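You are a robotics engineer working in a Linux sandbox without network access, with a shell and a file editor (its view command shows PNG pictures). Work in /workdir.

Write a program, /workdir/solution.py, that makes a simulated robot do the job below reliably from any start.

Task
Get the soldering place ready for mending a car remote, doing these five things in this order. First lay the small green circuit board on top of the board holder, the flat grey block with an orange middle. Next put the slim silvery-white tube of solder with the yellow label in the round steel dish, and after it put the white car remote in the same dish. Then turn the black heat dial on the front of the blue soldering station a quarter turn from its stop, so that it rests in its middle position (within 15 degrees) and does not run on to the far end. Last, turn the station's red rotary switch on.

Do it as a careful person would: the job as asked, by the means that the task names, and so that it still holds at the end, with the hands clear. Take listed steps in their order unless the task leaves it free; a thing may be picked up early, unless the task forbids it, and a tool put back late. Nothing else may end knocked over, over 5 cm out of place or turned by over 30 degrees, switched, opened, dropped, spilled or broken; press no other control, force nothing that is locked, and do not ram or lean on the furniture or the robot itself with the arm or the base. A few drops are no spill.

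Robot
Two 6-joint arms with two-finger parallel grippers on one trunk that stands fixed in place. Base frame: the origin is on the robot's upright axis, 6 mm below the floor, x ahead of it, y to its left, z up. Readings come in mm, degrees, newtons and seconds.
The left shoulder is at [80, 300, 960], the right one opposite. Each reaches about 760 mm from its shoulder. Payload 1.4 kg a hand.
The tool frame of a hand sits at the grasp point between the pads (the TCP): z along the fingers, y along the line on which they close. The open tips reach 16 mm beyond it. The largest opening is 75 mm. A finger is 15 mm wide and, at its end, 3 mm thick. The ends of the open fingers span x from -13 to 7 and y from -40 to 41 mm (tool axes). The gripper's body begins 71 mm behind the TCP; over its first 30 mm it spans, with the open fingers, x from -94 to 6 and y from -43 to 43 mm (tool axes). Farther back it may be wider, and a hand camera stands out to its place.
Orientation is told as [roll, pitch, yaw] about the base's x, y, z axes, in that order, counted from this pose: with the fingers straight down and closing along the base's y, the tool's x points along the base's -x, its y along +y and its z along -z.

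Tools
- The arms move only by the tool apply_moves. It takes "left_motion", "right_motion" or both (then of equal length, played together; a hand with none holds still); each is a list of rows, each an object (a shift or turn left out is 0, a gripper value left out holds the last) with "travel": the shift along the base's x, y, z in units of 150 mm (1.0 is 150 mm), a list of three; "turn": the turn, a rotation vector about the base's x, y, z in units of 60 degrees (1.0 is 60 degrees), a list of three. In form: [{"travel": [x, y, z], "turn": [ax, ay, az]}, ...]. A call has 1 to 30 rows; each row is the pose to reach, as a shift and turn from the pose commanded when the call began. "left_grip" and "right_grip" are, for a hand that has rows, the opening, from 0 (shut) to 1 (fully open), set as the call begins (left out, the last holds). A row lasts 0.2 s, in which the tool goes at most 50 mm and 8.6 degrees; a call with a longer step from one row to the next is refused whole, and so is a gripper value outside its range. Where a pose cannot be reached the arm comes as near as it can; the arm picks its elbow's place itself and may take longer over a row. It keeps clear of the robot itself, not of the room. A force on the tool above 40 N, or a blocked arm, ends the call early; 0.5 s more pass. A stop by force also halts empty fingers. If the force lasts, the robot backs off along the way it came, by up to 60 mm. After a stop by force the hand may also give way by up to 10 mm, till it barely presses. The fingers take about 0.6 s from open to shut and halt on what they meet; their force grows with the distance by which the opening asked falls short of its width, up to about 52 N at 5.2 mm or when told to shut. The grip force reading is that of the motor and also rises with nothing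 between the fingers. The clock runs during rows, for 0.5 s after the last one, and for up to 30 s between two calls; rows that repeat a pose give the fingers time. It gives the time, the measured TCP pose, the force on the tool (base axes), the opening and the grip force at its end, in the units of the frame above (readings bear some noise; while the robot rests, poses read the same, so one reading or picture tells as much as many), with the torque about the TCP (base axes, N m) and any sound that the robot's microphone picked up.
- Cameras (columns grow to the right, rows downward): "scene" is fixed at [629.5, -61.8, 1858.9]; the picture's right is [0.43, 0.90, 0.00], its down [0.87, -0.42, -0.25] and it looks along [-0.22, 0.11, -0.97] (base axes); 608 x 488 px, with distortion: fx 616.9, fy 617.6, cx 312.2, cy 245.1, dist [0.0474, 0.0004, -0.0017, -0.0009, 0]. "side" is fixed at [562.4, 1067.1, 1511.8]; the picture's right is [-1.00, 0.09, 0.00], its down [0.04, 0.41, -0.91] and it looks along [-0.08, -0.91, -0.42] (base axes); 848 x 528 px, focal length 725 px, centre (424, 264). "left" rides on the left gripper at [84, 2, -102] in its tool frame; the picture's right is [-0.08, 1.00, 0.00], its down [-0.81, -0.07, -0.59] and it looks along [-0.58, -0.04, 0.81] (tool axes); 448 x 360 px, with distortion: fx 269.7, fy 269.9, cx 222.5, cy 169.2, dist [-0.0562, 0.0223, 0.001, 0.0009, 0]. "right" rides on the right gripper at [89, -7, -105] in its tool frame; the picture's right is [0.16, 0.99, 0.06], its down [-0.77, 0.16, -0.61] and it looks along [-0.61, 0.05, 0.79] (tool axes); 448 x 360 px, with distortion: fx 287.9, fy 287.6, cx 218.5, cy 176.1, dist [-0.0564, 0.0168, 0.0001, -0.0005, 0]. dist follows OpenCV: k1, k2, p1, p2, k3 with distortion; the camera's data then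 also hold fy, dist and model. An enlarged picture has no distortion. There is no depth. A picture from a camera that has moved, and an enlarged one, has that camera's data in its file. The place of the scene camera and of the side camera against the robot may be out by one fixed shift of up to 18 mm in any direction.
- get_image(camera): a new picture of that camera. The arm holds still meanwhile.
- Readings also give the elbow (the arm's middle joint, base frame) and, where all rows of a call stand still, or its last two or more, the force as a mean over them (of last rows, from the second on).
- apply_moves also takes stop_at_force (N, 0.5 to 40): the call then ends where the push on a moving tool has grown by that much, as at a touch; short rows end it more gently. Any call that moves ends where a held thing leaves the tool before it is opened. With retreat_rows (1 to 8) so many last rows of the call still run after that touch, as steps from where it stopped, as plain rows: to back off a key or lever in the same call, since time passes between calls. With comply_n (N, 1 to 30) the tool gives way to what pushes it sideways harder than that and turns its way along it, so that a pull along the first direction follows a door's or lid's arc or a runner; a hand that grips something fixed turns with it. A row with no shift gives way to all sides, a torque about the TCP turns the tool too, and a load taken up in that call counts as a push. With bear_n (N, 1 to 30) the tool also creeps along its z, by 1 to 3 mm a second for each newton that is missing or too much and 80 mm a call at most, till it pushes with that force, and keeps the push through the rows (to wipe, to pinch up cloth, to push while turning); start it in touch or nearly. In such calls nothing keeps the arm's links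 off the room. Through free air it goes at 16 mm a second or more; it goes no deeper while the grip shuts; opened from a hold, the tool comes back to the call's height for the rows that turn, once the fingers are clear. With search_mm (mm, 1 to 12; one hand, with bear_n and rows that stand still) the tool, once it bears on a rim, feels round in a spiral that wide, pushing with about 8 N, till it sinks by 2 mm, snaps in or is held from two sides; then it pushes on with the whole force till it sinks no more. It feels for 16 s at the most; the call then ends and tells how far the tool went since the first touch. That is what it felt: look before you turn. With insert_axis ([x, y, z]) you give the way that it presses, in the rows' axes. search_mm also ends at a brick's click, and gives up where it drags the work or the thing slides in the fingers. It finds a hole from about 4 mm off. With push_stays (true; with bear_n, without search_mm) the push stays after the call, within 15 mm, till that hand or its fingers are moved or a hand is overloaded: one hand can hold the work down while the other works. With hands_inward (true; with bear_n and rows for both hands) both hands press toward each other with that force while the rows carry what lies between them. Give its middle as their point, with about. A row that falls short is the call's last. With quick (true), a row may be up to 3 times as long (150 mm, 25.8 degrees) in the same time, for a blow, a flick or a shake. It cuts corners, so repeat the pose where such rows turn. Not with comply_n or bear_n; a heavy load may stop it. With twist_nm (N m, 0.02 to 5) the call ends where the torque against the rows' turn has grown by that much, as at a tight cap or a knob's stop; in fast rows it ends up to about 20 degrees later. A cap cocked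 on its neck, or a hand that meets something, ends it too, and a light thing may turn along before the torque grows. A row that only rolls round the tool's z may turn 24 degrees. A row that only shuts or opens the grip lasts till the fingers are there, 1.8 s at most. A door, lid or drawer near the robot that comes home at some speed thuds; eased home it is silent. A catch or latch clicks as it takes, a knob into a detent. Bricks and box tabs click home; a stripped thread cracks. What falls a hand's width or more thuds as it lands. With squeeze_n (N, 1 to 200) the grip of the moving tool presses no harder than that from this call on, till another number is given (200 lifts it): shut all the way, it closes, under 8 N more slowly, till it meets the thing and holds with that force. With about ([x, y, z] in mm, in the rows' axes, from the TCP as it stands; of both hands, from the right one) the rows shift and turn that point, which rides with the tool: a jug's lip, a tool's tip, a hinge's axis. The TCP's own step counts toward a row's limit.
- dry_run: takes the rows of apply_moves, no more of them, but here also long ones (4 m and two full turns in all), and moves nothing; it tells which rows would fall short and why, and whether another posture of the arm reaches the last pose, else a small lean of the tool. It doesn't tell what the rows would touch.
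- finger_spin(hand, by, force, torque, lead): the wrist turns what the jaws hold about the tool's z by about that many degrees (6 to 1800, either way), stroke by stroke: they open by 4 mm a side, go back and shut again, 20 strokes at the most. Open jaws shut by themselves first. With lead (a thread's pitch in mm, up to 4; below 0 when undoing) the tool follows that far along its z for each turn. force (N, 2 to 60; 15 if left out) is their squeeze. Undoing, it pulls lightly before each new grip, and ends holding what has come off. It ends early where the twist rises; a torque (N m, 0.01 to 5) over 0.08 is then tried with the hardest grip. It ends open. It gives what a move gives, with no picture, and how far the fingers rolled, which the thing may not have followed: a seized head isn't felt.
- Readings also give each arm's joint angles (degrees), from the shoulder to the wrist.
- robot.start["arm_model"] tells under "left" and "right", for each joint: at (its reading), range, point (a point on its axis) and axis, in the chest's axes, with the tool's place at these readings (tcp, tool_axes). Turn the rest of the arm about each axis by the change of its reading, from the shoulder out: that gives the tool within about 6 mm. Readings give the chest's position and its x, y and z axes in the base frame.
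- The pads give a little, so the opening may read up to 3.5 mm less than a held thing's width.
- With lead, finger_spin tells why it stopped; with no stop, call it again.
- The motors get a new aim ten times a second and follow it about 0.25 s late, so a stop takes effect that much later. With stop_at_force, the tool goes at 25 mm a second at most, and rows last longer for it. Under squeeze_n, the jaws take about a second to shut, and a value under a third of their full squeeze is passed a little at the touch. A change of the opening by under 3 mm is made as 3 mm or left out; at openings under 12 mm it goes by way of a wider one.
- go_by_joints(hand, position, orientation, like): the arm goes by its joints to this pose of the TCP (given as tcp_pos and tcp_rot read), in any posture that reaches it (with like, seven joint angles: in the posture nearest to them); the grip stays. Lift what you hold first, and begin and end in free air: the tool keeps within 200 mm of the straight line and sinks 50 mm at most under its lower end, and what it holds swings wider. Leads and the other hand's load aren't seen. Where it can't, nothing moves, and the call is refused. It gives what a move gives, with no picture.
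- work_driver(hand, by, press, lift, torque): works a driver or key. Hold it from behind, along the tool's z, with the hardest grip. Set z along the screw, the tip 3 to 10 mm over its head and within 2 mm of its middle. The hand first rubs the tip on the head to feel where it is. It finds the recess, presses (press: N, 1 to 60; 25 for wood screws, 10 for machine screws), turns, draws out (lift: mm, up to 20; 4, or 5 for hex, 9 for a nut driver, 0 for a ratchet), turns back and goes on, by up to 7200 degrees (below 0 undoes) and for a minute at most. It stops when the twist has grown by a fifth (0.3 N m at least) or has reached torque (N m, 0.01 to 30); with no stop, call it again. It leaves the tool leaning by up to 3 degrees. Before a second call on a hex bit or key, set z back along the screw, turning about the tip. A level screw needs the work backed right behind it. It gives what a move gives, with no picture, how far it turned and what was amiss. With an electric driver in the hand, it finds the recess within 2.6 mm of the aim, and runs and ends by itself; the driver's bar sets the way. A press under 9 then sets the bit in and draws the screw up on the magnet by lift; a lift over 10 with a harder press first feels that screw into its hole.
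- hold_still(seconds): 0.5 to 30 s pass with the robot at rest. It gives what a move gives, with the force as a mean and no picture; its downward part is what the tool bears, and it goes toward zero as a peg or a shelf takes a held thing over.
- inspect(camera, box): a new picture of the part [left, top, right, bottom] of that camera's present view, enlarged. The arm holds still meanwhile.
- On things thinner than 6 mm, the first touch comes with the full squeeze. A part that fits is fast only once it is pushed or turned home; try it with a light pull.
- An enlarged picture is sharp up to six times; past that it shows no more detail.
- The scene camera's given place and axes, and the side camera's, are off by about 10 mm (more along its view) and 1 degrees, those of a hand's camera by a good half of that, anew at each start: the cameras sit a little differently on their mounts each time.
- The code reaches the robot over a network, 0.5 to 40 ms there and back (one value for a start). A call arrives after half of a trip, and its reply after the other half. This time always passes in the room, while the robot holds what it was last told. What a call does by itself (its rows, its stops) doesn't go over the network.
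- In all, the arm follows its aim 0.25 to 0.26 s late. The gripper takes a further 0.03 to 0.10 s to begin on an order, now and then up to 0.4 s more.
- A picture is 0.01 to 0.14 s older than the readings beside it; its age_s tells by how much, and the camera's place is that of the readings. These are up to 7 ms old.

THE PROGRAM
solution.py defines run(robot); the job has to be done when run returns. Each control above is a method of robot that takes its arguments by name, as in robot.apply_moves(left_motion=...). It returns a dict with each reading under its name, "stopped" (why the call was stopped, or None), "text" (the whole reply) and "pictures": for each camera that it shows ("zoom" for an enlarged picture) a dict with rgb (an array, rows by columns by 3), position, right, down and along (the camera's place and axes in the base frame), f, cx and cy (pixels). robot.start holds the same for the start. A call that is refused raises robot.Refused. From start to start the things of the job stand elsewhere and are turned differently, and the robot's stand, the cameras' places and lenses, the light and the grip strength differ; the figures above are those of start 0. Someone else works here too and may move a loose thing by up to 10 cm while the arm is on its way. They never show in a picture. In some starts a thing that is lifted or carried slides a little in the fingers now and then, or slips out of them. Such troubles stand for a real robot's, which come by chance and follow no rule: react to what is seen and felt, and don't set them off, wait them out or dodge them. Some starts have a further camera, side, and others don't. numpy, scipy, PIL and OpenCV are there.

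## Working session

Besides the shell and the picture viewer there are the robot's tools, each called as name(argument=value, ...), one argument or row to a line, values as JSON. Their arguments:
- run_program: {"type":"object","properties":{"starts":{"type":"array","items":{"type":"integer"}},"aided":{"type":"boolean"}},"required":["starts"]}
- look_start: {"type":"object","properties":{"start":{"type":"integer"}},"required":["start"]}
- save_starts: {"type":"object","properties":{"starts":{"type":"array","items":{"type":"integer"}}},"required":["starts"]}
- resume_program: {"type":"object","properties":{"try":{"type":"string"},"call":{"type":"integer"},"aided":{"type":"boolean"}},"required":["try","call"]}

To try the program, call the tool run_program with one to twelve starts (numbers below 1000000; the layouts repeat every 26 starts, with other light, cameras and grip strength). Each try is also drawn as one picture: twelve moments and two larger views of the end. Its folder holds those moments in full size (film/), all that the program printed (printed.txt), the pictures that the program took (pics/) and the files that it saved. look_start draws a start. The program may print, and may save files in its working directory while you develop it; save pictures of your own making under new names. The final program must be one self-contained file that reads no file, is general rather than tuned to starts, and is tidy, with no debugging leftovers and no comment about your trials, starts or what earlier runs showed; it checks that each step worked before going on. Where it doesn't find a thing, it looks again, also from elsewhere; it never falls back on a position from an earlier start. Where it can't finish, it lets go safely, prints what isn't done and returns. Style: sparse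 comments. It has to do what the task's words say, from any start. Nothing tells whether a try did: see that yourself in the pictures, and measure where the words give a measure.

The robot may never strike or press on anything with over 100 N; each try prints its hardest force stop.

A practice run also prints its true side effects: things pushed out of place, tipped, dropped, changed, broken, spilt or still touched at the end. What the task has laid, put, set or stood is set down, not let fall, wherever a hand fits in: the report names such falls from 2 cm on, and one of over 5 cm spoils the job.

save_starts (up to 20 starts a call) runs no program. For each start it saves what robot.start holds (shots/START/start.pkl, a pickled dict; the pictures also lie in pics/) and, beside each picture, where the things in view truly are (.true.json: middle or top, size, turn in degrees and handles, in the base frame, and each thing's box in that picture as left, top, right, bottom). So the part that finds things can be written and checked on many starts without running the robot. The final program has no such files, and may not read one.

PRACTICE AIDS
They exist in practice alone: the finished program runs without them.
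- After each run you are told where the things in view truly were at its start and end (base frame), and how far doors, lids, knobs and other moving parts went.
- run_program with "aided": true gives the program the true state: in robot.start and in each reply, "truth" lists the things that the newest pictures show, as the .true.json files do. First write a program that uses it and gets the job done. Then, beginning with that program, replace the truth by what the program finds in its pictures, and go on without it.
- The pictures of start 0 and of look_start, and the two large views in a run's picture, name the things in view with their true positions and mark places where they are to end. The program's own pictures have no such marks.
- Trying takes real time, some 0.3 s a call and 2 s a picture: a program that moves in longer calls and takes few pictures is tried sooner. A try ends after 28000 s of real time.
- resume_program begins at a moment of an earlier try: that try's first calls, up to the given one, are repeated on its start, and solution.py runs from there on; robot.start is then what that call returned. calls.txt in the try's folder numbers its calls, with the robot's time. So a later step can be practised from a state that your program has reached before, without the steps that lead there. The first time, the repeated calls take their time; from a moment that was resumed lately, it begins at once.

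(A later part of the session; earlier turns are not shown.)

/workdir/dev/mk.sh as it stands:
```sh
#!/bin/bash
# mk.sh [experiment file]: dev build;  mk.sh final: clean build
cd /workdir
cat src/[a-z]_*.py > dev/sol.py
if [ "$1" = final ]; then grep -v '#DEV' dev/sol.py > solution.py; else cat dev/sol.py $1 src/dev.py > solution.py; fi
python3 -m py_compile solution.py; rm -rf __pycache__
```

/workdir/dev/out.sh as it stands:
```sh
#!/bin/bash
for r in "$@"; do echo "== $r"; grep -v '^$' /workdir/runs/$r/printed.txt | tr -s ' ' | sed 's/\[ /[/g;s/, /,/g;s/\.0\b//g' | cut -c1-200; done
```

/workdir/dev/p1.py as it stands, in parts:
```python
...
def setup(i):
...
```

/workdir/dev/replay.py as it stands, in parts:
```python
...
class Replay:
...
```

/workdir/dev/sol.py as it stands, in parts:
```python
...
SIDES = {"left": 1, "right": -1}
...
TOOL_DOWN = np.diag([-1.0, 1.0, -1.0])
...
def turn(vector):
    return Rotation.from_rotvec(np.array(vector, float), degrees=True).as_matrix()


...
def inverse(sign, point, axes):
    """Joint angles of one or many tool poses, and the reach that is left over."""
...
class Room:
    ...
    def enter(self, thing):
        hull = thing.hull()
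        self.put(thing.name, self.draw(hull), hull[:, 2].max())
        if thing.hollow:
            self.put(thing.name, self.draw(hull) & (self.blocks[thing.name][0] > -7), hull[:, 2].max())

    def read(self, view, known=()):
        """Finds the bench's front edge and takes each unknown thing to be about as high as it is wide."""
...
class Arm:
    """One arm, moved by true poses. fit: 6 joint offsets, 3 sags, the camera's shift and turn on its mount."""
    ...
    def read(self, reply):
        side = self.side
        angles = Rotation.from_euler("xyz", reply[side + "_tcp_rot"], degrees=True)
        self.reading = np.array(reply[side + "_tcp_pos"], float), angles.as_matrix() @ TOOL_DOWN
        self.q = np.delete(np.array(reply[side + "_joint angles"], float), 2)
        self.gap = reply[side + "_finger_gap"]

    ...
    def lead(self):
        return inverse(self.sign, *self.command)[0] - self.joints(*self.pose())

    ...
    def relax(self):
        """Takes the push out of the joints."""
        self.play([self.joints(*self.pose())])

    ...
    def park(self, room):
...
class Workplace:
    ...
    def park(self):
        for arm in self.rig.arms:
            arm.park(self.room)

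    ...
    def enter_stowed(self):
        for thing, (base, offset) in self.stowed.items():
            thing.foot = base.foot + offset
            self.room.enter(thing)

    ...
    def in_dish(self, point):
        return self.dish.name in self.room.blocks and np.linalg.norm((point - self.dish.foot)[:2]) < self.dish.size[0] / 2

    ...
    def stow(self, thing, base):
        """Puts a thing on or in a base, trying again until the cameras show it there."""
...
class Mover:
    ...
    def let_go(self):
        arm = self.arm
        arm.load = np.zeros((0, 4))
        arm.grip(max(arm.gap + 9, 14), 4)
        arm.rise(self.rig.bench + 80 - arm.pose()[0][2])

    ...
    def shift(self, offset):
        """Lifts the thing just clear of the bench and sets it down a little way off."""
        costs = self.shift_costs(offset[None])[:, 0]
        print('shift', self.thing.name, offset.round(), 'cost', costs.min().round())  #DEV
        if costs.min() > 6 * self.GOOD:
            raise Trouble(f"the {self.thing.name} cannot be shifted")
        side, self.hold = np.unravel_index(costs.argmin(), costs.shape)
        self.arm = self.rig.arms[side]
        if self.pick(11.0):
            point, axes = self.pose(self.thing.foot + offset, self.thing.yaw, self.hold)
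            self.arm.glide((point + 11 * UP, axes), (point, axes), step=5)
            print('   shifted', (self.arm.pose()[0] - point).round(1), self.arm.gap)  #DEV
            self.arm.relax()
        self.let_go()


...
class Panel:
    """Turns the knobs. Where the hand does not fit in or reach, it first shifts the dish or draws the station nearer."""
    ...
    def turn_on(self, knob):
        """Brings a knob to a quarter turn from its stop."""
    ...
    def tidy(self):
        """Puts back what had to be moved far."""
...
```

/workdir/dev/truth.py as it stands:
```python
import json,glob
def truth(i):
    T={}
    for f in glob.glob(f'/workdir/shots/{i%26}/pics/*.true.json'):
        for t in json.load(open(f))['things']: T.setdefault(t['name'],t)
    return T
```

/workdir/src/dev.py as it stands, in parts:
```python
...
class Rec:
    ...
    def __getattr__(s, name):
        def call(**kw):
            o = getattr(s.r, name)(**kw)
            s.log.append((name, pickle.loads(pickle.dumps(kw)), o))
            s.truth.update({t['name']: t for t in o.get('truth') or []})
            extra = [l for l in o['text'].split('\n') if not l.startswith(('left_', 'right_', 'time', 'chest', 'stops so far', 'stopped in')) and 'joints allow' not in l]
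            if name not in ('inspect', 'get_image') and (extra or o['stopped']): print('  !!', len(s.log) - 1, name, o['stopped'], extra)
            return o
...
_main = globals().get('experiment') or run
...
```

run_program(
  starts=[9,15,11,22],
  aided=true,
)

```text
start 9: the program crashed; ended at 84 s after 45 calls; force stops 0; side effects: none; picture: runs/012_start9/film.png
truly, at the start (base frame, mm): remote circuit board middle [451.0, -165.0, 893.0], turned 91.0 degrees; board holder middle [575.0, -315.0, 903.0], turned 161.0 degrees; solder dispenser middle [577.0, -129.0, 899.0], turned -69.0 degrees; steel parts dish middle [642.0, 84.0, 916.0], turned -12.0 degrees; car remote middle [448.0, -23.0, 898.0], turned 81.0 degrees; soldering heat dial middle [781.0, 29.0, 921.0], turned to 0.0 degrees (shut 0.0, open 180.0); soldering station switch middle [779.0, -29.0, 921.0], turned to 0.0 degrees (shut 0.0, open 90.0); grimy lock cylinder middle [513.0, 358.0, 907.0], turned 3.0 degrees; grimy lock cylinder middle [566.0, 294.0, 907.0], turned -20.0 degrees; service bench drivers drawer middle [617.0, 359.0, 781.0], slid to 0.0 (shut 0.0, open 320.0); service bench pliers drawer middle [592.0, -386.0, 781.0], slid to 0.0 (shut 0.0, open 320.0); soldering iron lead middle [657.0, 8.0, 898.0]; iron rest middle [722.0, -238.0, 920.0], turned -92.0 degrees; soldering iron middle [722.0, -253.0, 940.0], turned -92.0 degrees; ultrasonic cleaner lid middle [722.0, 533.0, 1046.0], turned to -0.0 degrees (shut 0.0, open 95.0)
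truly, at the end (base frame, mm): remote circuit board middle [451.0, -165.0, 893.0], turned 91.0 degrees; board holder middle [575.0, -315.0, 903.0], turned 161.0 degrees; solder dispenser middle [577.0, -129.0, 899.0], turned -69.0 degrees; steel parts dish middle [642.0, 84.0, 916.0], turned -12.0 degrees; car remote middle [448.0, -23.0, 898.0], turned 81.0 degrees; soldering heat dial middle [781.0, 29.0, 921.0], turned to 0.0 degrees (shut 0.0, open 180.0); soldering station switch middle [779.0, -29.0, 921.0], turned to 0.0 degrees (shut 0.0, open 90.0); grimy lock cylinder middle [513.0, 358.0, 907.0], turned 3.0 degrees; grimy lock cylinder middle [566.0, 294.0, 907.0], turned -20.0 degrees
truly, parts that move: soldering heat dial turns from 0 (shut) to 180 (open) degrees: 0 at the start, 0 to 0 on the way, 0 at the end; soldering station switch turns from 0 (shut) to 90 (open) degrees: 0 at the start, 0 to 0 on the way, 0 at the end; service bench drivers drawer slides from 0 (shut) to 320 (open) mm: 0 at the start, 0 to 0 on the way, 0 at the end; service bench pliers drawer slides from 0 (shut) to 320 (open) mm: 0 at the start, 0 to 0 on the way, 0 at the end; ultrasonic cleaner lid turns from 0 (shut) to 95 (open) degrees: -0 at the start, -0 to -0 on the way, -0 at the end; ultrasonic start key slides from 0 (shut) to 3 (open) mm: -0 at the start, -0 to -0 on the way, -0 at the end
















































































































































































































































































































































































































































































































































































































































































































































































































































































































































































































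



















































































































































































































































































































































































































































































Traceback (most recent call last):
  File "solution.py", line 1781, in run
    try: _main(rec)
         ~~~~~^^^^^
  File "solution.py", line 1733, in run
    if not attempt(action, *arguments):
           ~~~~~~~^^^^^^^^^^^^^^^^^^^^
  File "solution.py", line 1743, in attempt
    action(*arguments)
    ~~~~~~^^^^^^^^^^^^
  File "solution.py", line 1295, in stow
    released = mover.move_to(base)
  File "solution.py", line 1463, in move_to
    relay = self.plan(base)
  File "solution.py", line 1389, in plan
    print('plan', self.thing.name, self.arm.side, 'cost', total.min().round(), 'turned', self.turned[self.hold], 'z', self.axes[self.hold][:, 2].round(2), relay)  #DEV
                                                                                         ^^^^^^^^^^^
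AttributeError: 'Mover' object has no attribute 'turned'

start 15: the program crashed; ended at 87 s after 49 calls; force stops 0; side effects: none; picture: runs/012_start15/film.png
truly, at the start (base frame, mm): remote circuit board middle [482.0, -56.0, 908.0], turned 29.0 degrees; board holder middle [491.0, -267.0, 917.0], turned -127.0 degrees; solder dispenser middle [621.0, -41.0, 914.0], turned -47.0 degrees; steel parts dish middle [543.0, 167.0, 927.0], turned 87.0 degrees; car remote middle [477.0, 42.0, 913.0], turned -20.0 degrees; soldering heat dial middle [804.0, 54.0, 936.0], turned to 0.0 degrees (shut 0.0, open 180.0); soldering station switch middle [799.0, -4.0, 936.0], turned to 0.0 degrees (shut 0.0, open 90.0); grimy lock cylinder middle [542.0, 396.0, 922.0], turned 7.0 degrees; grimy lock cylinder middle [676.0, 310.0, 922.0], turned 79.0 degrees; service bench drivers drawer middle [656.0, 392.0, 795.0], slid to 0.0 (shut 0.0, open 320.0); service bench pliers drawer middle [594.0, -351.0, 795.0], slid to 0.0 (shut 0.0, open 320.0); soldering iron lead middle [689.0, 46.0, 913.0]; iron rest middle [732.0, -209.0, 935.0], turned -95.0 degrees; soldering iron middle [731.0, -224.0, 955.0], turned -95.0 degrees
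truly, at the end (base frame, mm): remote circuit board middle [482.0, -56.0, 908.0], turned 29.0 degrees; board holder middle [491.0, -267.0, 917.0], turned -127.0 degrees; solder dispenser middle [621.0, -41.0, 914.0], turned -47.0 degrees; steel parts dish middle [543.0, 167.0, 927.0], turned 87.0 degrees; car remote middle [477.0, 42.0, 913.0], turned -20.0 degrees; soldering heat dial middle [804.0, 54.0, 936.0], turned to 0.0 degrees (shut 0.0, open 180.0); soldering station switch middle [799.0, -4.0, 936.0], turned to 0.0 degrees (shut 0.0, open 90.0); grimy lock cylinder middle [542.0, 396.0, 922.0], turned 7.0 degrees
truly, parts that move: soldering heat dial turns from 0 (shut) to 180 (open) degrees: 0 at the start, 0 to 0 on the way, 0 at the end; soldering station switch turns from 0 (shut) to 90 (open) degrees: 0 at the start, 0 to 0 on the way, 0 at the end; service bench drivers drawer slides from 0 (shut) to 320 (open) mm: 0 at the start, 0 to 0 on the way, 0 at the end; service bench pliers drawer slides from 0 (shut) to 320 (open) mm: 0 at the start, 0 to 0 on the way, 0 at the end; ultrasonic start key slides from 0 (shut) to 3 (open) mm: -0 at the start, -0 to -0 on the way, -0 at the end
















































































































































































































































































































































































































































































































































































































































































































































































































































































































































































































































































































































































































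



















































































































































































































































































Traceback (most recent call last):
  File "solution.py", line 1781, in run
    try: _main(rec)
         ~~~~~^^^^^
  File "solution.py", line 1733, in run
    if not attempt(action, *arguments):
           ~~~~~~~^^^^^^^^^^^^^^^^^^^^
  File "solution.py", line 1743, in attempt
    action(*arguments)
    ~~~~~~^^^^^^^^^^^^
  File "solution.py", line 1295, in stow
    released = mover.move_to(base)
  File "solution.py", line 1463, in move_to
    relay = self.plan(base)
  File "solution.py", line 1389, in plan
    print('plan', self.thing.name, self.arm.side, 'cost', total.min().round(), 'turned', self.turned[self.hold], 'z', self.axes[self.hold][:, 2].round(2), relay)  #DEV
                                                                                         ^^^^^^^^^^^
AttributeError: 'Mover' object has no attribute 'turned'

start 11: the program crashed; ended at 82 s after 44 calls; force stops 0; side effects: none; picture: runs/012_start11/film.png
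truly, at the start (base frame, mm): remote circuit board middle [416.0, -195.0, 905.0], turned -78.0 degrees; board holder middle [547.0, -337.0, 914.0], turned -170.0 degrees; solder dispenser middle [442.0, -34.0, 911.0], turned -132.0 degrees; steel parts dish middle [538.0, 137.0, 924.0], turned -99.0 degrees; car remote middle [385.0, 130.0, 910.0], turned 107.0 degrees; soldering heat dial middle [697.0, 136.0, 933.0], turned to 0.0 degrees (shut 0.0, open 180.0); soldering station switch middle [701.0, 78.0, 933.0], turned to 0.0 degrees (shut 0.0, open 90.0); grimy lock cylinder middle [450.0, 447.0, 919.0], turned 39.0 degrees; service bench pliers drawer middle [551.0, -296.0, 792.0], slid to 0.0 (shut 0.0, open 320.0); ultrasonic start key middle [473.0, 564.0, 973.0], slid to -0.0 (shut 0.0, open 3.0); grimy lock cylinder middle [448.0, 340.0, 919.0], turned 8.0 degrees; service bench drivers drawer middle [500.0, 448.0, 792.0], slid to 0.0 (shut 0.0, open 320.0); sponge middle [391.0, 809.0, 920.0]; ultrasonic cleaner lid middle [587.0, 632.0, 1058.0], turned to -0.0 degrees (shut 0.0, open 95.0); iron rest middle [666.0, -135.0, 932.0], turned -86.0 degrees; soldering iron middle [667.0, -150.0, 952.0], turned -86.0 degrees
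truly, at the end (base frame, mm): remote circuit board middle [416.0, -195.0, 905.0], turned -78.0 degrees; board holder middle [547.0, -337.0, 914.0], turned -170.0 degrees; solder dispenser middle [442.0, -34.0, 911.0], turned -132.0 degrees; steel parts dish middle [538.0, 137.0, 924.0], turned -99.0 degrees; car remote middle [385.0, 130.0, 910.0], turned 107.0 degrees; soldering heat dial middle [697.0, 136.0, 933.0], turned to 0.0 degrees (shut 0.0, open 180.0); soldering station switch middle [701.0, 78.0, 933.0], turned to 0.0 degrees (shut 0.0, open 90.0); grimy lock cylinder middle [450.0, 447.0, 919.0], turned 39.0 degrees; grimy lock cylinder middle [448.0, 340.0, 919.0], turned 8.0 degrees; ultrasonic cleaner lid middle [587.0, 632.0, 1058.0], turned to -0.0 degrees (shut 0.0, open 95.0); drill press guard middle [608.0, -706.0, 1008.0], turned to 0.0 degrees (shut 0.0, open 110.0)
truly, parts that move: soldering heat dial turns from 0 (shut) to 180 (open) degrees: 0 at the start, 0 to 0 on the way, 0 at the end; soldering station switch turns from 0 (shut) to 90 (open) degrees: 0 at the start, 0 to 0 on the way, 0 at the end; service bench pliers drawer slides from 0 (shut) to 320 (open) mm: 0 at the start, 0 to 0 on the way, 0 at the end; ultrasonic start key slides from 0 (shut) to 3 (open) mm: -0 at the start, -0 to -0 on the way, -0 at the end; service bench drivers drawer slides from 0 (shut) to 320 (open) mm: 0 at the start, 0 to 0 on the way, 0 at the end; ultrasonic cleaner lid turns from 0 (shut) to 95 (open) degrees: -0 at the start, -0 to -0 on the way, -0 at the end; drill press guard turns from 0 (shut) to 110 (open) degrees: 0 at the start, 0 to 0 on the way, 0 at the end



























































































































































































































































































































































































































































































































































































































































































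








































































































































































































































































































































































































































































































































































































































































































































































































Traceback (most recent call last):
  File "solution.py", line 1781, in run
    try: _main(rec)
         ~~~~~^^^^^
  File "solution.py", line 1733, in run
    if not attempt(action, *arguments):
           ~~~~~~~^^^^^^^^^^^^^^^^^^^^
  File "solution.py", line 1743, in attempt
    action(*arguments)
    ~~~~~~^^^^^^^^^^^^
  File "solution.py", line 1295, in stow
    released = mover.move_to(base)
  File "solution.py", line 1463, in move_to
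    relay = self.plan(base)
  File "solution.py", line 1389, in plan
    print('plan', self.thing.name, self.arm.side, 'cost', total.min().round(), 'turned', self.turned[self.hold], 'z', self.axes[self.hold][:, 2].round(2), relay)  #DEV
                                                                                         ^^^^^^^^^^^
AttributeError: 'Mover' object has no attribute 'turned'

start 22: the program crashed; ended at 81 s after 44 calls; force stops 0; side effects: none; picture: runs/012_start22/film.png
truly, at the start (base frame, mm): remote circuit board middle [594.0, -100.0, 894.0], turned 171.0 degrees; board holder middle [438.0, -238.0, 904.0], turned -81.0 degrees; solder dispenser middle [502.0, 38.0, 901.0], turned 4.0 degrees; steel parts dish middle [573.0, 282.0, 916.0], turned 18.0 degrees; car remote middle [382.0, 217.0, 900.0], turned 121.0 degrees; soldering heat dial middle [694.0, 174.0, 923.0], turned to 0.0 degrees (shut 0.0, open 180.0); soldering station switch middle [701.0, 117.0, 923.0], turned to 0.0 degrees (shut 0.0, open 90.0); grimy lock cylinder middle [435.0, 407.0, 909.0], turned 24.0 degrees; ultrasonic start key middle [449.0, 591.0, 963.0], slid to -0.0 (shut 0.0, open 3.0); service bench pliers drawer middle [570.0, -264.0, 782.0], slid to 0.0 (shut 0.0, open 320.0); grimy lock cylinder middle [501.0, 431.0, 909.0], turned 93.0 degrees; service bench drivers drawer middle [482.0, 476.0, 782.0], slid to 0.0 (shut 0.0, open 320.0); ultrasonic cleaner lid middle [559.0, 664.0, 1048.0], turned to -0.0 degrees (shut 0.0, open 95.0); iron rest middle [676.0, -98.0, 922.0], turned -83.0 degrees; soldering iron middle [678.0, -112.0, 942.0], turned -83.0 degrees
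truly, at the end (base frame, mm): remote circuit board middle [594.0, -100.0, 894.0], turned 171.0 degrees; board holder middle [438.0, -238.0, 904.0], turned -81.0 degrees; solder dispenser middle [502.0, 38.0, 901.0], turned 4.0 degrees; steel parts dish middle [573.0, 282.0, 916.0], turned 18.0 degrees; car remote middle [382.0, 217.0, 900.0], turned 121.0 degrees; soldering heat dial middle [694.0, 174.0, 923.0], turned to 0.0 degrees (shut 0.0, open 180.0); soldering station switch middle [701.0, 117.0, 923.0], turned to 0.0 degrees (shut 0.0, open 90.0); ultrasonic start key middle [449.0, 591.0, 963.0], slid to -0.0 (shut 0.0, open 3.0); grimy lock cylinder middle [435.0, 407.0, 909.0], turned 24.0 degrees; grimy lock cylinder middle [501.0, 431.0, 909.0], turned 93.0 degrees; ultrasonic cleaner lid middle [559.0, 664.0, 1048.0], turned to -0.0 degrees (shut 0.0, open 95.0)
truly, parts that move: soldering heat dial turns from 0 (shut) to 180 (open) degrees: 0 at the start, 0 to 0 on the way, 0 at the end; soldering station switch turns from 0 (shut) to 90 (open) degrees: 0 at the start, 0 to 0 on the way, 0 at the end; ultrasonic start key slides from 0 (shut) to 3 (open) mm: -0 at the start, -0 to -0 on the way, -0 at the end; service bench pliers drawer slides from 0 (shut) to 320 (open) mm: 0 at the start, 0 to 0 on the way, 0 at the end; service bench drivers drawer slides from 0 (shut) to 320 (open) mm: 0 at the start, 0 to 0 on the way, 0 at the end; ultrasonic cleaner lid turns from 0 (shut) to 95 (open) degrees: -0 at the start, -0 to -0 on the way, -0 at the end; shell one drawer slides from 0 (shut) to 110 (open) mm: 0 at the start, 0 to 0 on the way, 0 at the end; shell two drawer slides from 0 (shut) to 110 (open) mm: 0 at the start, 0 to 0 on the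 way, 0 at the end




































































































































































































































































































































































































































































































































































































































































































































































































































































































































































































































































































































































































































































































































































































































































































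Traceback (most recent call last):
  File "solution.py", line 1781, in run
    try: _main(rec)
         ~~~~~^^^^^
  File "solution.py", line 1733, in run
    if not attempt(action, *arguments):
           ~~~~~~~^^^^^^^^^^^^^^^^^^^^
  File "solution.py", line 1743, in attempt
    action(*arguments)
    ~~~~~~^^^^^^^^^^^^
  File "solution.py", line 1295, in stow
    released = mover.move_to(base)
  File "solution.py", line 1463, in move_to
    relay = self.plan(base)
  File "solution.py", line 1389, in plan
    print('plan', self.thing.name, self.arm.side, 'cost', total.min().round(), 'turned', self.turned[self.hold], 'z', self.axes[self.hold][:, 2].round(2), relay)  #DEV
                                                                                         ^^^^^^^^^^^
AttributeError: 'Mover' object has no attribute 'turned'
```

```bash
cd /workdir; dev/out.sh 012_start22 012_start15
```

```text
== 012_start22
 travel lift 10 clear 12
scene [10.3 1.1 -21.3 -0.6 -0. -1.4 -2.4] 2
checkpoint 0 38
cpu 22
Traceback (most recent call last):
 File "solution.py",line 1781,in run
 try: _main(rec)
 ~~~~~^^^^^
 File "solution.py",line 1733,in run
 if not attempt(action,*arguments):
 ~~~~~~~^^^^^^^^^^^^^^^^^^^^
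 File "solution.py",line 1743,in attempt
 action(*arguments)
 ~~~~~~^^^^^^^^^^^^
 File "solution.py",line 1295,in stow
 released = mover.move_to(base)
 File "solution.py",line 1463,in move_to
 relay = self.plan(base)
 File "solution.py",line 1389,in plan
 print('plan',self.thing.name,self.arm.side,'cost',total.min().round(),'turned',self.turned[self.hold],'z',self.axes[self.hold][:,2].round(2),relay) #DEV
 ^^^^^^^^^^^
AttributeError: 'Mover' object has no attribute 'turned'
== 012_start15
 strayed [0.13 0.98 -1.59 0.76 0.37 0.37]
 strayed [-0.05 -1.42 1.6 -0.08 0.38 0.59]
scene [7.7 9.4 -13.9 -1.1 0.4 0.1 7.1] 2
checkpoint 0 43
cpu 22
Traceback (most recent call last):
 File "solution.py",line 1781,in run
 try: _main(rec)
 ~~~~~^^^^^
 File "solution.py",line 1733,in run
 if not attempt(action,*arguments):
 ~~~~~~~^^^^^^^^^^^^^^^^^^^^
 File "solution.py",line 1743,in attempt
 action(*arguments)
 ~~~~~~^^^^^^^^^^^^
 File "solution.py",line 1295,in stow
 released = mover.move_to(base)
 File "solution.py",line 1463,in move_to
 relay = self.plan(base)
 File "solution.py",line 1389,in plan
 print('plan',self.thing.name,self.arm.side,'cost',total.min().round(),'turned',self.turned[self.hold],'z',self.axes[self.hold][:,2].round(2),relay) #DEV
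 ^^^^^^^^^^^
AttributeError: 'Mover' object has no attribute 'turned'
```

```bash
cd /workdir && sed -i "s/ 'turned', self.turned\[self.hold\],//; s/round(2), relay)  #DEV/round(2), relay and (relay.feet.round(), relay.yaws))  #DEV/" src/f_place.py && python3 - <<'E'
p='src/dev.py';s=open(p).read()
s=s.replace("    try: _main(rec)\n","    try: _main(rec)\n    except Exception:\n        import traceback; print('CRASH', traceback.format_exc()[-700:])\n")
s=s.replace("print('  !!', len(s.log) - 1, name, o['stopped'], extra)","print('  !!', len(s.log) - 1, (o['stopped'] or '')[:90], *extra)")
open(p,'w').write(s)
E
dev/mk.sh; cd dev; cat > smoke.py <<'E'
from p1 import *
import sol
class Fake:
    Refused=KeyError;truth={}
    def __init__(s,rig): s.P={a.side:a.reading for a in rig.arms};s.g={'left':75,'right':75};s.w=0
    def out(s):
        o={'stopped':None,'text':''}
        for k,(p,A) in s.P.items():
            o[k+'_tcp_pos']=p;o[k+'_tcp_rot']=Rotation.from_matrix(A@TOOL_DOWN).as_euler('xyz',degrees=True);o[k+'_joint angles']=np.insert(inverse(SIDES[k],p,A)[0],2,0);o[k+'_finger_gap']=s.g[k]
        return o
    def apply_moves(s,**kw):
        for k in s.P:
            if k+'_motion' in kw:
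                r=kw[k+'_motion'][-1];s.P[k]=s.P[k][0]+150*np.array(r['travel']),turn(60*np.array(r['turn']))@s.P[k][1]
                if k+'_grip' in kw:
                    s.g[k]=75*kw[k+'_grip']
                    if not s.g[k]:
                        L=sys._getframe(3).f_locals;s.g[k]=L['stroke'].span if 'stroke' in L else L['self'].widths[L['self'].hold]
                        if 'stroke' in L and not L['stroke'].way.any(): s.ang[L['self'].station.knobs.index(L['stroke'].knob)]=90
        return s.out()
    def go_by_joints(s,**kw): return s.out()
for i in map(int,sys.argv[1:]):
    pl=setup(i);rig=pl.rig;F=rig.robot=Fake(rig);F.ang=[0,0]
    for a in rig.arms: a.robot=F
    def survey(*w):
        pl.park();pl.closeups={t:None for t in pl.loose}
        for t in pl.loose+[pl.station]: pl.room.enter(t)
        pl.enter_stowed();return [t for t in pl.loose if t is pl.dish or not pl.in_dish(t.foot)]
    pl.survey=survey;pl.confirm=lambda *a:True;rig.placed_view=rig.hand_view=rig.scene_view=lambda *a:None
    pl.rests_on=lambda t,b:np.linalg.norm((t.foot-b.foot)[:2])<50;pl.station.refine=lambda *a:F.ang
    P=Panel(pl);print('==',i)
    for t,b in((pl.board,pl.holder),(pl.tube,pl.dish),(pl.remote,pl.dish)): pl.stow(t,b)
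    for k in pl.station.knobs: P.turn_on(k)
    P.tidy()
E
sed -i 's/^            self.arm.relax()\n        self.let_go()//' ../src/f_place.py; python3 - <<'E'
p='/workdir/src/f_place.py';s=open(p).read()
s=s.replace("            self.arm.relax()\n        self.let_go()","            self.arm.relax()\n            self.thing.foot = self.thing.foot + offset\n        self.let_go()")
open(p,'w').write(s)
E
./mk.sh; python3 smoke.py 9 11 12 2>&1 | grep -v 'shut\|set down\|pinched\|worked\|carry\|plan' | tr -s ' ' | cut -c1-170
```

```text
== 9
 settle [0.7 1.9 6.8]
 settle [-0.3 0. -4.7]
 settle [-1.8 -1.7 -5.7]
 settle [1.2 1. 5.6]
 settle [-1.8 -1.7 -5.7]
 settle [1.2 1. 5.6]
 relay 40.0 direct 82.0
 settle [-0.8 0.8 -4.6]
 settle [ 0.6 -1.2 4.7]
 settle [-0.4 1.9 7.8]
 settle [ 0. -0.6 -4.5]
 settle [-1.2 -0.7 -5.2]
 settle [ 0.3 -0. 5.3]
 settle [-1.2 -0.7 -5.2]
 settle [ 0.3 -0. 5.3]
 settle [-1.9 -1.8 -5.1]
 settle [1.3 0.8 5.2]
 settle [-1.2 -0.7 -5.2]
 settle [ 0.3 -0. 5.3]
 settle [-1.9 -1.8 -5.1]
 settle [1.3 0.8 5.2]
 settle [-1.2 -0.7 -5.2]
 settle [ 0.3 -0. 5.3]
Traceback (most recent call last):
 File "/workdir/dev/smoke.py", line 32, in <module>
 for t,b in((pl.board,pl.holder),(pl.tube,pl.dish),(pl.remote,pl.dish)): pl.stow(t,b)
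 ~~~~~~~^^^^^
 File "/workdir/dev/sol.py", line 1292, in stow
 raise Trouble(f"the {thing.name} could not be brought to the {base.name}")
sol.Trouble: the solder tube could not be brought to the steel dish
```

```bash
cd /workdir/dev; sed -i 's/a.robot=F$/a.robot=F;a.lags=a.lags*0/' smoke.py; python3 smoke.py 9 11 12 2>&1 | grep -v 'shut\|set down\|pinched\|worked\|carry\|plan\|truth' | tr -s ' ' | cut -c1-170
python3 - <<'E'
from replay import *
for r in('011_start0','011_start9','012_start11','012_start15','012_start22','005_start4','006_start5','006_start20'):
  log=Replay(r).log;o=''
  for side in SIDES:
    a=Arm(Replay(r),side);cmd=None;L=[[] for _ in range(6)]
    for n,kw,rep in log[1:]:
        if n=='go_by_joints' and kw['hand']==side: cmd=np.array(kw['position']),Rotation.from_euler('xyz',kw['orientation'],degrees=True).as_matrix()@TOOL_DOWN
        if n=='apply_moves' and side+'_motion' in kw and cmd is not None:
            Q=[inverse(a.sign,cmd[0]+150*np.array(m['travel']),turn(60*np.array(m['turn']))@cmd[1])[0] for m in kw[side+'_motion']];m=kw[side+'_motion'][-1]
            cmd=cmd[0]+150*np.array(m['travel']),turn(60*np.array(m['turn']))@cmd[1];a.read(rep)
            if len(Q)>6:
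                d=Q[-1]-Q[-5];lead=Q[-1]-inverse(a.sign,*a.reading)[0]
                for j in range(6):
                    if abs(d[j])>2: L[j].append(lead[j]*np.sign(d[j]))
    o+=f" {np.array([np.median(l) for l in L])} sd {np.array([np.std(l) for l in L[1:3]])}"
  print(r,o)
E
```

```text
== 9
room 308.0 [-19. 33. 0.] [-89. -16. -0.]
shift steel dish [-19. 33. 0.] cost 6.0
 shifted [-0. -0. 0.] 4.0
 displaced [-19. 33.] [0. 0.] yaw -2
room 256.0 [0. 0. 0.] [-89. -16. -0.]
 stroke right red switch ends 67.0 [(10, 22), (10, 22), (10, 21), (10, 21)]
 displaced [-19. 33.] [-88. -16.] yaw -2
room 36.0 [0. 0. 0.] [0. 0. 0.]
 stroke right heat dial 29.0 [(25, 33), (25, 33), (20, 31), (15, 30), (15, 28), (15, 25), (15, 24), (20, 22), (20, 21), (20, 19)]
 displaced [-19. 33.] [-88. -16.] yaw -2
room 7.0 [0. 0. 0.] [0. 0. 0.]
 stroke right red switch 7.0 [(15, 34), (15, 34), (15, 33), (15, 31), (15, 28), (15, 25), (15, 24), (15, 22), (15, 21), (15, 19)]
 displaced [-19. 33.] [-88. -16.] yaw -2
 stroke right red switch 26.0 [(10, 18), (10, 19), (10, 22), (10, 22)]
 displaced [-19. 33.] [0. 0.] yaw -2
== 11
room 196.0 [-130. 0. 0.] [0. 0. 0.]
shift steel dish [-130. 0. 0.] cost 0.0
 shifted [ 0. 0. -0.] 4.0
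 displaced [-130. 0.] [0. 0.] yaw 4
room 19.0 [0. 0. 0.] [0. 0. 0.]
 stroke left heat dial 7.0 [(10, 34), (10, 33), (10, 30), (10, 27), (10, 25), (10, 24), (10, 22), (10, 21), (10, 19), (10, 19)]
 displaced [-130. 0.] [0. 0.] yaw 4
room 12.0 [0. 0. 0.] [0. 0. 0.]
 stroke left red switch 12.0 [(-5, 34), (-5, 33), (0, 31), (0, 28), (0, 25), (0, 22), (0, 19), (0, 18), (0, 18), (0, 18)]
 displaced [-130. 0.] [0. 0.] yaw 4
shift steel dish [130. 0. 0.] cost 0.0
 shifted [-0. -0. 0.] 4.0
 displaced [0. 0.] [0. 0.] yaw 4
== 12
room 327.0 [ 65. 113. 0.] [-39. -7. -0.]
shift steel dish [ 65. 113. 0.] cost 2.0
 shifted [ 0. -0. -0.] 4.0
 displaced [ 65. 113.] [0. 0.] yaw -3
room 149.0 [0. 0. 0.] [-39. -7. -0.]
 stroke right red switch 27.0 [(20, 33), (20, 34), (20, 34), (20, 34)]
 displaced [ 65. 113.] [-39. -7.] yaw -3
room 18.0 [0. 0. 0.] [0. 0. 0.]
 stroke right heat dial 10.0 [(15, 34), (15, 34), (15, 33), (15, 30), (15, 27), (15, 25), (20, 24), (20, 22), (20, 21), (20, 19)]
 displaced [ 65. 113.] [-39. -7.] yaw -3
room 7.0 [0. 0. 0.] [0. 0. 0.]
 stroke right red switch 7.0 [(15, 34), (15, 34), (15, 33), (15, 30), (15, 27), (15, 25), (15, 24), (15, 22), (15, 21), (15, 19)]
 displaced [ 65. 113.] [-39. -7.] yaw -3
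 stroke right red switch 7.0 [(15, 18), (15, 18), (15, 18), (15, 18)]
 displaced [ 65. 113.] [0. 0.] yaw -3
shift steel dish [ -65. -113. 0.] cost 2.0
 shifted [ 0. 0. -0.] 4.0
 displaced [-0. 0.] [0. 0.] yaw -3
011_start0  [-0.07  0.28  0.08  0.36  0.32  0.2 ] sd [0.52 0.87] [0.13 0.57 0.11 0.29 0.4  0.27] sd [0.37 0.69]
011_start9  [0.13 0.45 0.34 0.37 0.3  0.3 ] sd [0.36 0.49] [0.25 0.58 0.43 0.3  0.37 0.27] sd [0.28 0.38]
012_start11  [ 0.22  0.73  0.05 -0.07  0.32  0.28] sd [0.22 0.57] [0.15 0.56 0.21 0.63 0.3  0.19] sd [0.17 0.3 ]
012_start15  [ 0.01  0.88  0.37 -0.1   0.45  0.42] sd [0.39 0.67] [0.01 0.44 0.38 0.34 0.42 0.53] sd [0.4  0.64]
012_start22  [ 0.11  0.37 -0.07  0.39  0.38  0.14] sd [0.31 0.46] [ 0.15  0.56  0.4  -0.16  0.49  0.21] sd [0.32 0.46]Traceback (most recent call last):
  File "<stdin>", line 3, in <module>
  File "/workdir/dev/replay.py", line 7, in __init__
    s.log=pickle.load(open(f'/workdir/runs/{run}/log.pkl','rb'));s.start=s.log[0][2];s.i=0
                      ~~~~^^^^^^^^^^^^^^^^^^^^^^^^^^^^^^^^^^^^^
FileNotFoundError: [Errno 2] No such file or directory: '/workdir/runs/005_start4/log.pkl'
```

run_program(
  starts=[9,15,11],
  aided=true,
)

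```text
start 9: the program ran to its end; ended at 588 s after 321 calls; force stops 0; side effects: none; picture: runs/013_start9/film.png
truly, at the start (base frame, mm): remote circuit board middle [451.0, -165.0, 893.0], turned 91.0 degrees; board holder middle [575.0, -315.0, 903.0], turned 161.0 degrees; solder dispenser middle [577.0, -129.0, 899.0], turned -69.0 degrees; steel parts dish middle [642.0, 84.0, 916.0], turned -12.0 degrees; car remote middle [448.0, -23.0, 898.0], turned 81.0 degrees; soldering heat dial middle [781.0, 29.0, 921.0], turned to 0.0 degrees (shut 0.0, open 180.0); soldering station switch middle [779.0, -29.0, 921.0], turned to 0.0 degrees (shut 0.0, open 90.0); grimy lock cylinder middle [513.0, 358.0, 907.0], turned 3.0 degrees; grimy lock cylinder middle [566.0, 294.0, 907.0], turned -20.0 degrees; service bench drivers drawer middle [617.0, 359.0, 781.0], slid to 0.0 (shut 0.0, open 320.0); service bench pliers drawer middle [592.0, -386.0, 781.0], slid to 0.0 (shut 0.0, open 320.0); soldering iron lead middle [657.0, 8.0, 898.0]; iron rest middle [722.0, -238.0, 920.0], turned -92.0 degrees; soldering iron middle [722.0, -253.0, 940.0], turned -92.0 degrees; ultrasonic cleaner lid middle [722.0, 533.0, 1046.0], turned to -0.0 degrees (shut 0.0, open 95.0)
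truly, at the end (base frame, mm): remote circuit board middle [573.0, -316.0, 913.0], turned -18.0 degrees; board holder middle [575.0, -315.0, 903.0], turned 161.0 degrees; solder dispenser middle [631.0, 98.0, 917.0], turned -71.0 degrees; steel parts dish middle [621.0, 101.0, 916.0], turned -19.0 degrees; car remote middle [596.0, 77.0, 914.0], turned 128.0 degrees; soldering heat dial middle [784.0, 27.0, 921.0], turned to 0.0 degrees (shut 0.0, open 180.0); soldering station switch middle [783.0, -31.0, 921.0], turned to 0.3 degrees (shut 0.0, open 90.0); grimy lock cylinder middle [513.0, 358.0, 907.0], turned 3.0 degrees; grimy lock cylinder middle [566.0, 294.0, 907.0], turned -20.0 degrees
truly, parts that move: soldering heat dial turns from 0 (shut) to 180 (open) degrees: 0 at the start, 0 to 0 on the way, 0 at the end; soldering station switch turns from 0 (shut) to 90 (open) degrees: 0 at the start, 0 to 0.5 on the way, 0.3 at the end; service bench drivers drawer slides from 0 (shut) to 320 (open) mm: 0 at the start, 0 to 0 on the way, 0 at the end; service bench pliers drawer slides from 0 (shut) to 320 (open) mm: 0 at the start, 0 to 0 on the way, 0 at the end; ultrasonic cleaner lid turns from 0 (shut) to 95 (open) degrees: -0 at the start, -0 to -0 on the way, -0 at the end; ultrasonic start key slides from 0 (shut) to 3 (open) mm: -0 at the start, -0 to -0 on the way, -0 at the end; shell two drawer slides from 0 (shut) to 110 (open) mm: 0 at the start, 0 to 0 on the way, 0 at the end; shell three drawer slides from 0 (shut) to 110 (open) mm: 0 at the start, 0 to 0 on the way, 0 at the end

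start 15: the program ran to its end; ended at 652 s after 380 calls; force stops 0; side effects: none; picture: runs/013_start15/film.png
truly, at the start (base frame, mm): remote circuit board middle [482.0, -56.0, 908.0], turned 29.0 degrees; board holder middle [491.0, -267.0, 917.0], turned -127.0 degrees; solder dispenser middle [621.0, -41.0, 914.0], turned -47.0 degrees; steel parts dish middle [543.0, 167.0, 927.0], turned 87.0 degrees; car remote middle [477.0, 42.0, 913.0], turned -20.0 degrees; soldering heat dial middle [804.0, 54.0, 936.0], turned to 0.0 degrees (shut 0.0, open 180.0); soldering station switch middle [799.0, -4.0, 936.0], turned to 0.0 degrees (shut 0.0, open 90.0); grimy lock cylinder middle [542.0, 396.0, 922.0], turned 7.0 degrees; grimy lock cylinder middle [676.0, 310.0, 922.0], turned 79.0 degrees; service bench drivers drawer middle [656.0, 392.0, 795.0], slid to 0.0 (shut 0.0, open 320.0); service bench pliers drawer middle [594.0, -351.0, 795.0], slid to 0.0 (shut 0.0, open 320.0); soldering iron lead middle [689.0, 46.0, 913.0]; iron rest middle [732.0, -209.0, 935.0], turned -95.0 degrees; soldering iron middle [731.0, -224.0, 955.0], turned -95.0 degrees
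truly, at the end (base frame, mm): remote circuit board middle [490.0, -268.0, 928.0], turned 52.0 degrees; board holder middle [491.0, -267.0, 917.0], turned -127.0 degrees; solder dispenser middle [542.0, 180.0, 928.0], turned -46.0 degrees; steel parts dish middle [543.0, 189.0, 927.0], turned 92.0 degrees; car remote middle [514.0, 165.0, 927.0], turned -51.0 degrees; soldering heat dial middle [808.0, 53.0, 936.0], turned to 0.0 degrees (shut 0.0, open 180.0); soldering station switch middle [803.0, -5.0, 936.0], turned to 0.0 degrees (shut 0.0, open 90.0); grimy lock cylinder middle [542.0, 396.0, 922.0], turned 7.0 degrees
truly, parts that move: soldering heat dial turns from 0 (shut) to 180 (open) degrees: 0 at the start, 0 to 2.6 on the way, 0 at the end; soldering station switch turns from 0 (shut) to 90 (open) degrees: 0 at the start, 0 to 0 on the way, 0 at the end; service bench drivers drawer slides from 0 (shut) to 320 (open) mm: 0 at the start, 0 to 0 on the way, 0 at the end; service bench pliers drawer slides from 0 (shut) to 320 (open) mm: 0 at the start, 0 to 0 on the way, 0 at the end; ultrasonic start key slides from 0 (shut) to 3 (open) mm: -0 at the start, -0 to -0 on the way, -0 at the end; ultrasonic cleaner lid turns from 0 (shut) to 95 (open) degrees: -0 at the start, -0 to -0 on the way, -0 at the end

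start 11: the program ran to its end; ended at 336 s after 188 calls; force stops 0; side effects: none; picture: runs/013_start11/film.png
truly, at the start (base frame, mm): remote circuit board middle [416.0, -195.0, 905.0], turned -78.0 degrees; board holder middle [547.0, -337.0, 914.0], turned -170.0 degrees; solder dispenser middle [442.0, -34.0, 911.0], turned -132.0 degrees; steel parts dish middle [538.0, 137.0, 924.0], turned -99.0 degrees; car remote middle [385.0, 130.0, 910.0], turned 107.0 degrees; soldering heat dial middle [697.0, 136.0, 933.0], turned to 0.0 degrees (shut 0.0, open 180.0); soldering station switch middle [701.0, 78.0, 933.0], turned to 0.0 degrees (shut 0.0, open 90.0); grimy lock cylinder middle [450.0, 447.0, 919.0], turned 39.0 degrees; service bench pliers drawer middle [551.0, -296.0, 792.0], slid to 0.0 (shut 0.0, open 320.0); ultrasonic start key middle [473.0, 564.0, 973.0], slid to -0.0 (shut 0.0, open 3.0); grimy lock cylinder middle [448.0, 340.0, 919.0], turned 8.0 degrees; service bench drivers drawer middle [500.0, 448.0, 792.0], slid to 0.0 (shut 0.0, open 320.0); sponge middle [391.0, 809.0, 920.0]; ultrasonic cleaner lid middle [587.0, 632.0, 1058.0], turned to -0.0 degrees (shut 0.0, open 95.0); iron rest middle [666.0, -135.0, 932.0], turned -86.0 degrees; soldering iron middle [667.0, -150.0, 952.0], turned -86.0 degrees
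truly, at the end (base frame, mm): remote circuit board middle [549.0, -337.0, 925.0], turned 10.0 degrees; board holder middle [547.0, -337.0, 914.0], turned -170.0 degrees; solder dispenser middle [537.0, 137.0, 928.0], turned -59.0 degrees; steel parts dish middle [529.0, 131.0, 928.0], turned -99.0 degrees; car remote middle [496.0, 111.0, 929.0], turned 124.0 degrees; soldering heat dial middle [697.0, 136.0, 933.0], turned to 89.9 degrees (shut 0.0, open 180.0); soldering station switch middle [701.0, 78.0, 933.0], turned to 89.8 degrees (shut 0.0, open 90.0); grimy lock cylinder middle [450.0, 447.0, 919.0], turned 39.0 degrees; grimy lock cylinder middle [448.0, 340.0, 919.0], turned 8.0 degrees; ultrasonic cleaner lid middle [587.0, 632.0, 1058.0], turned to -0.0 degrees (shut 0.0, open 95.0); drill press guard middle [608.0, -706.0, 1008.0], turned to 0.0 degrees (shut 0.0, open 110.0)
truly, parts that move: soldering heat dial turns from 0 (shut) to 180 (open) degrees: 0 at the start, 0 to 90 on the way, 89.9 at the end; soldering station switch turns from 0 (shut) to 90 (open) degrees: 0 at the start, 0 to 89.8 on the way, 89.8 at the end; service bench pliers drawer slides from 0 (shut) to 320 (open) mm: 0 at the start, 0 to 0 on the way, 0 at the end; ultrasonic start key slides from 0 (shut) to 3 (open) mm: -0 at the start, -0 to -0 on the way, -0 at the end; service bench drivers drawer slides from 0 (shut) to 320 (open) mm: 0 at the start, 0 to 0 on the way, 0 at the end; ultrasonic cleaner lid turns from 0 (shut) to 95 (open) degrees: -0 at the start, -0 to -0 on the way, -0 at the end; drill press guard turns from 0 (shut) to 110 (open) degrees: 0 at the start, 0 to 0 on the way, 0 at the end; drill press chuck turns from 0 (shut) to 360 (open) degrees: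 0 at the start, 0 to 0 on the way, 0 at the end
```

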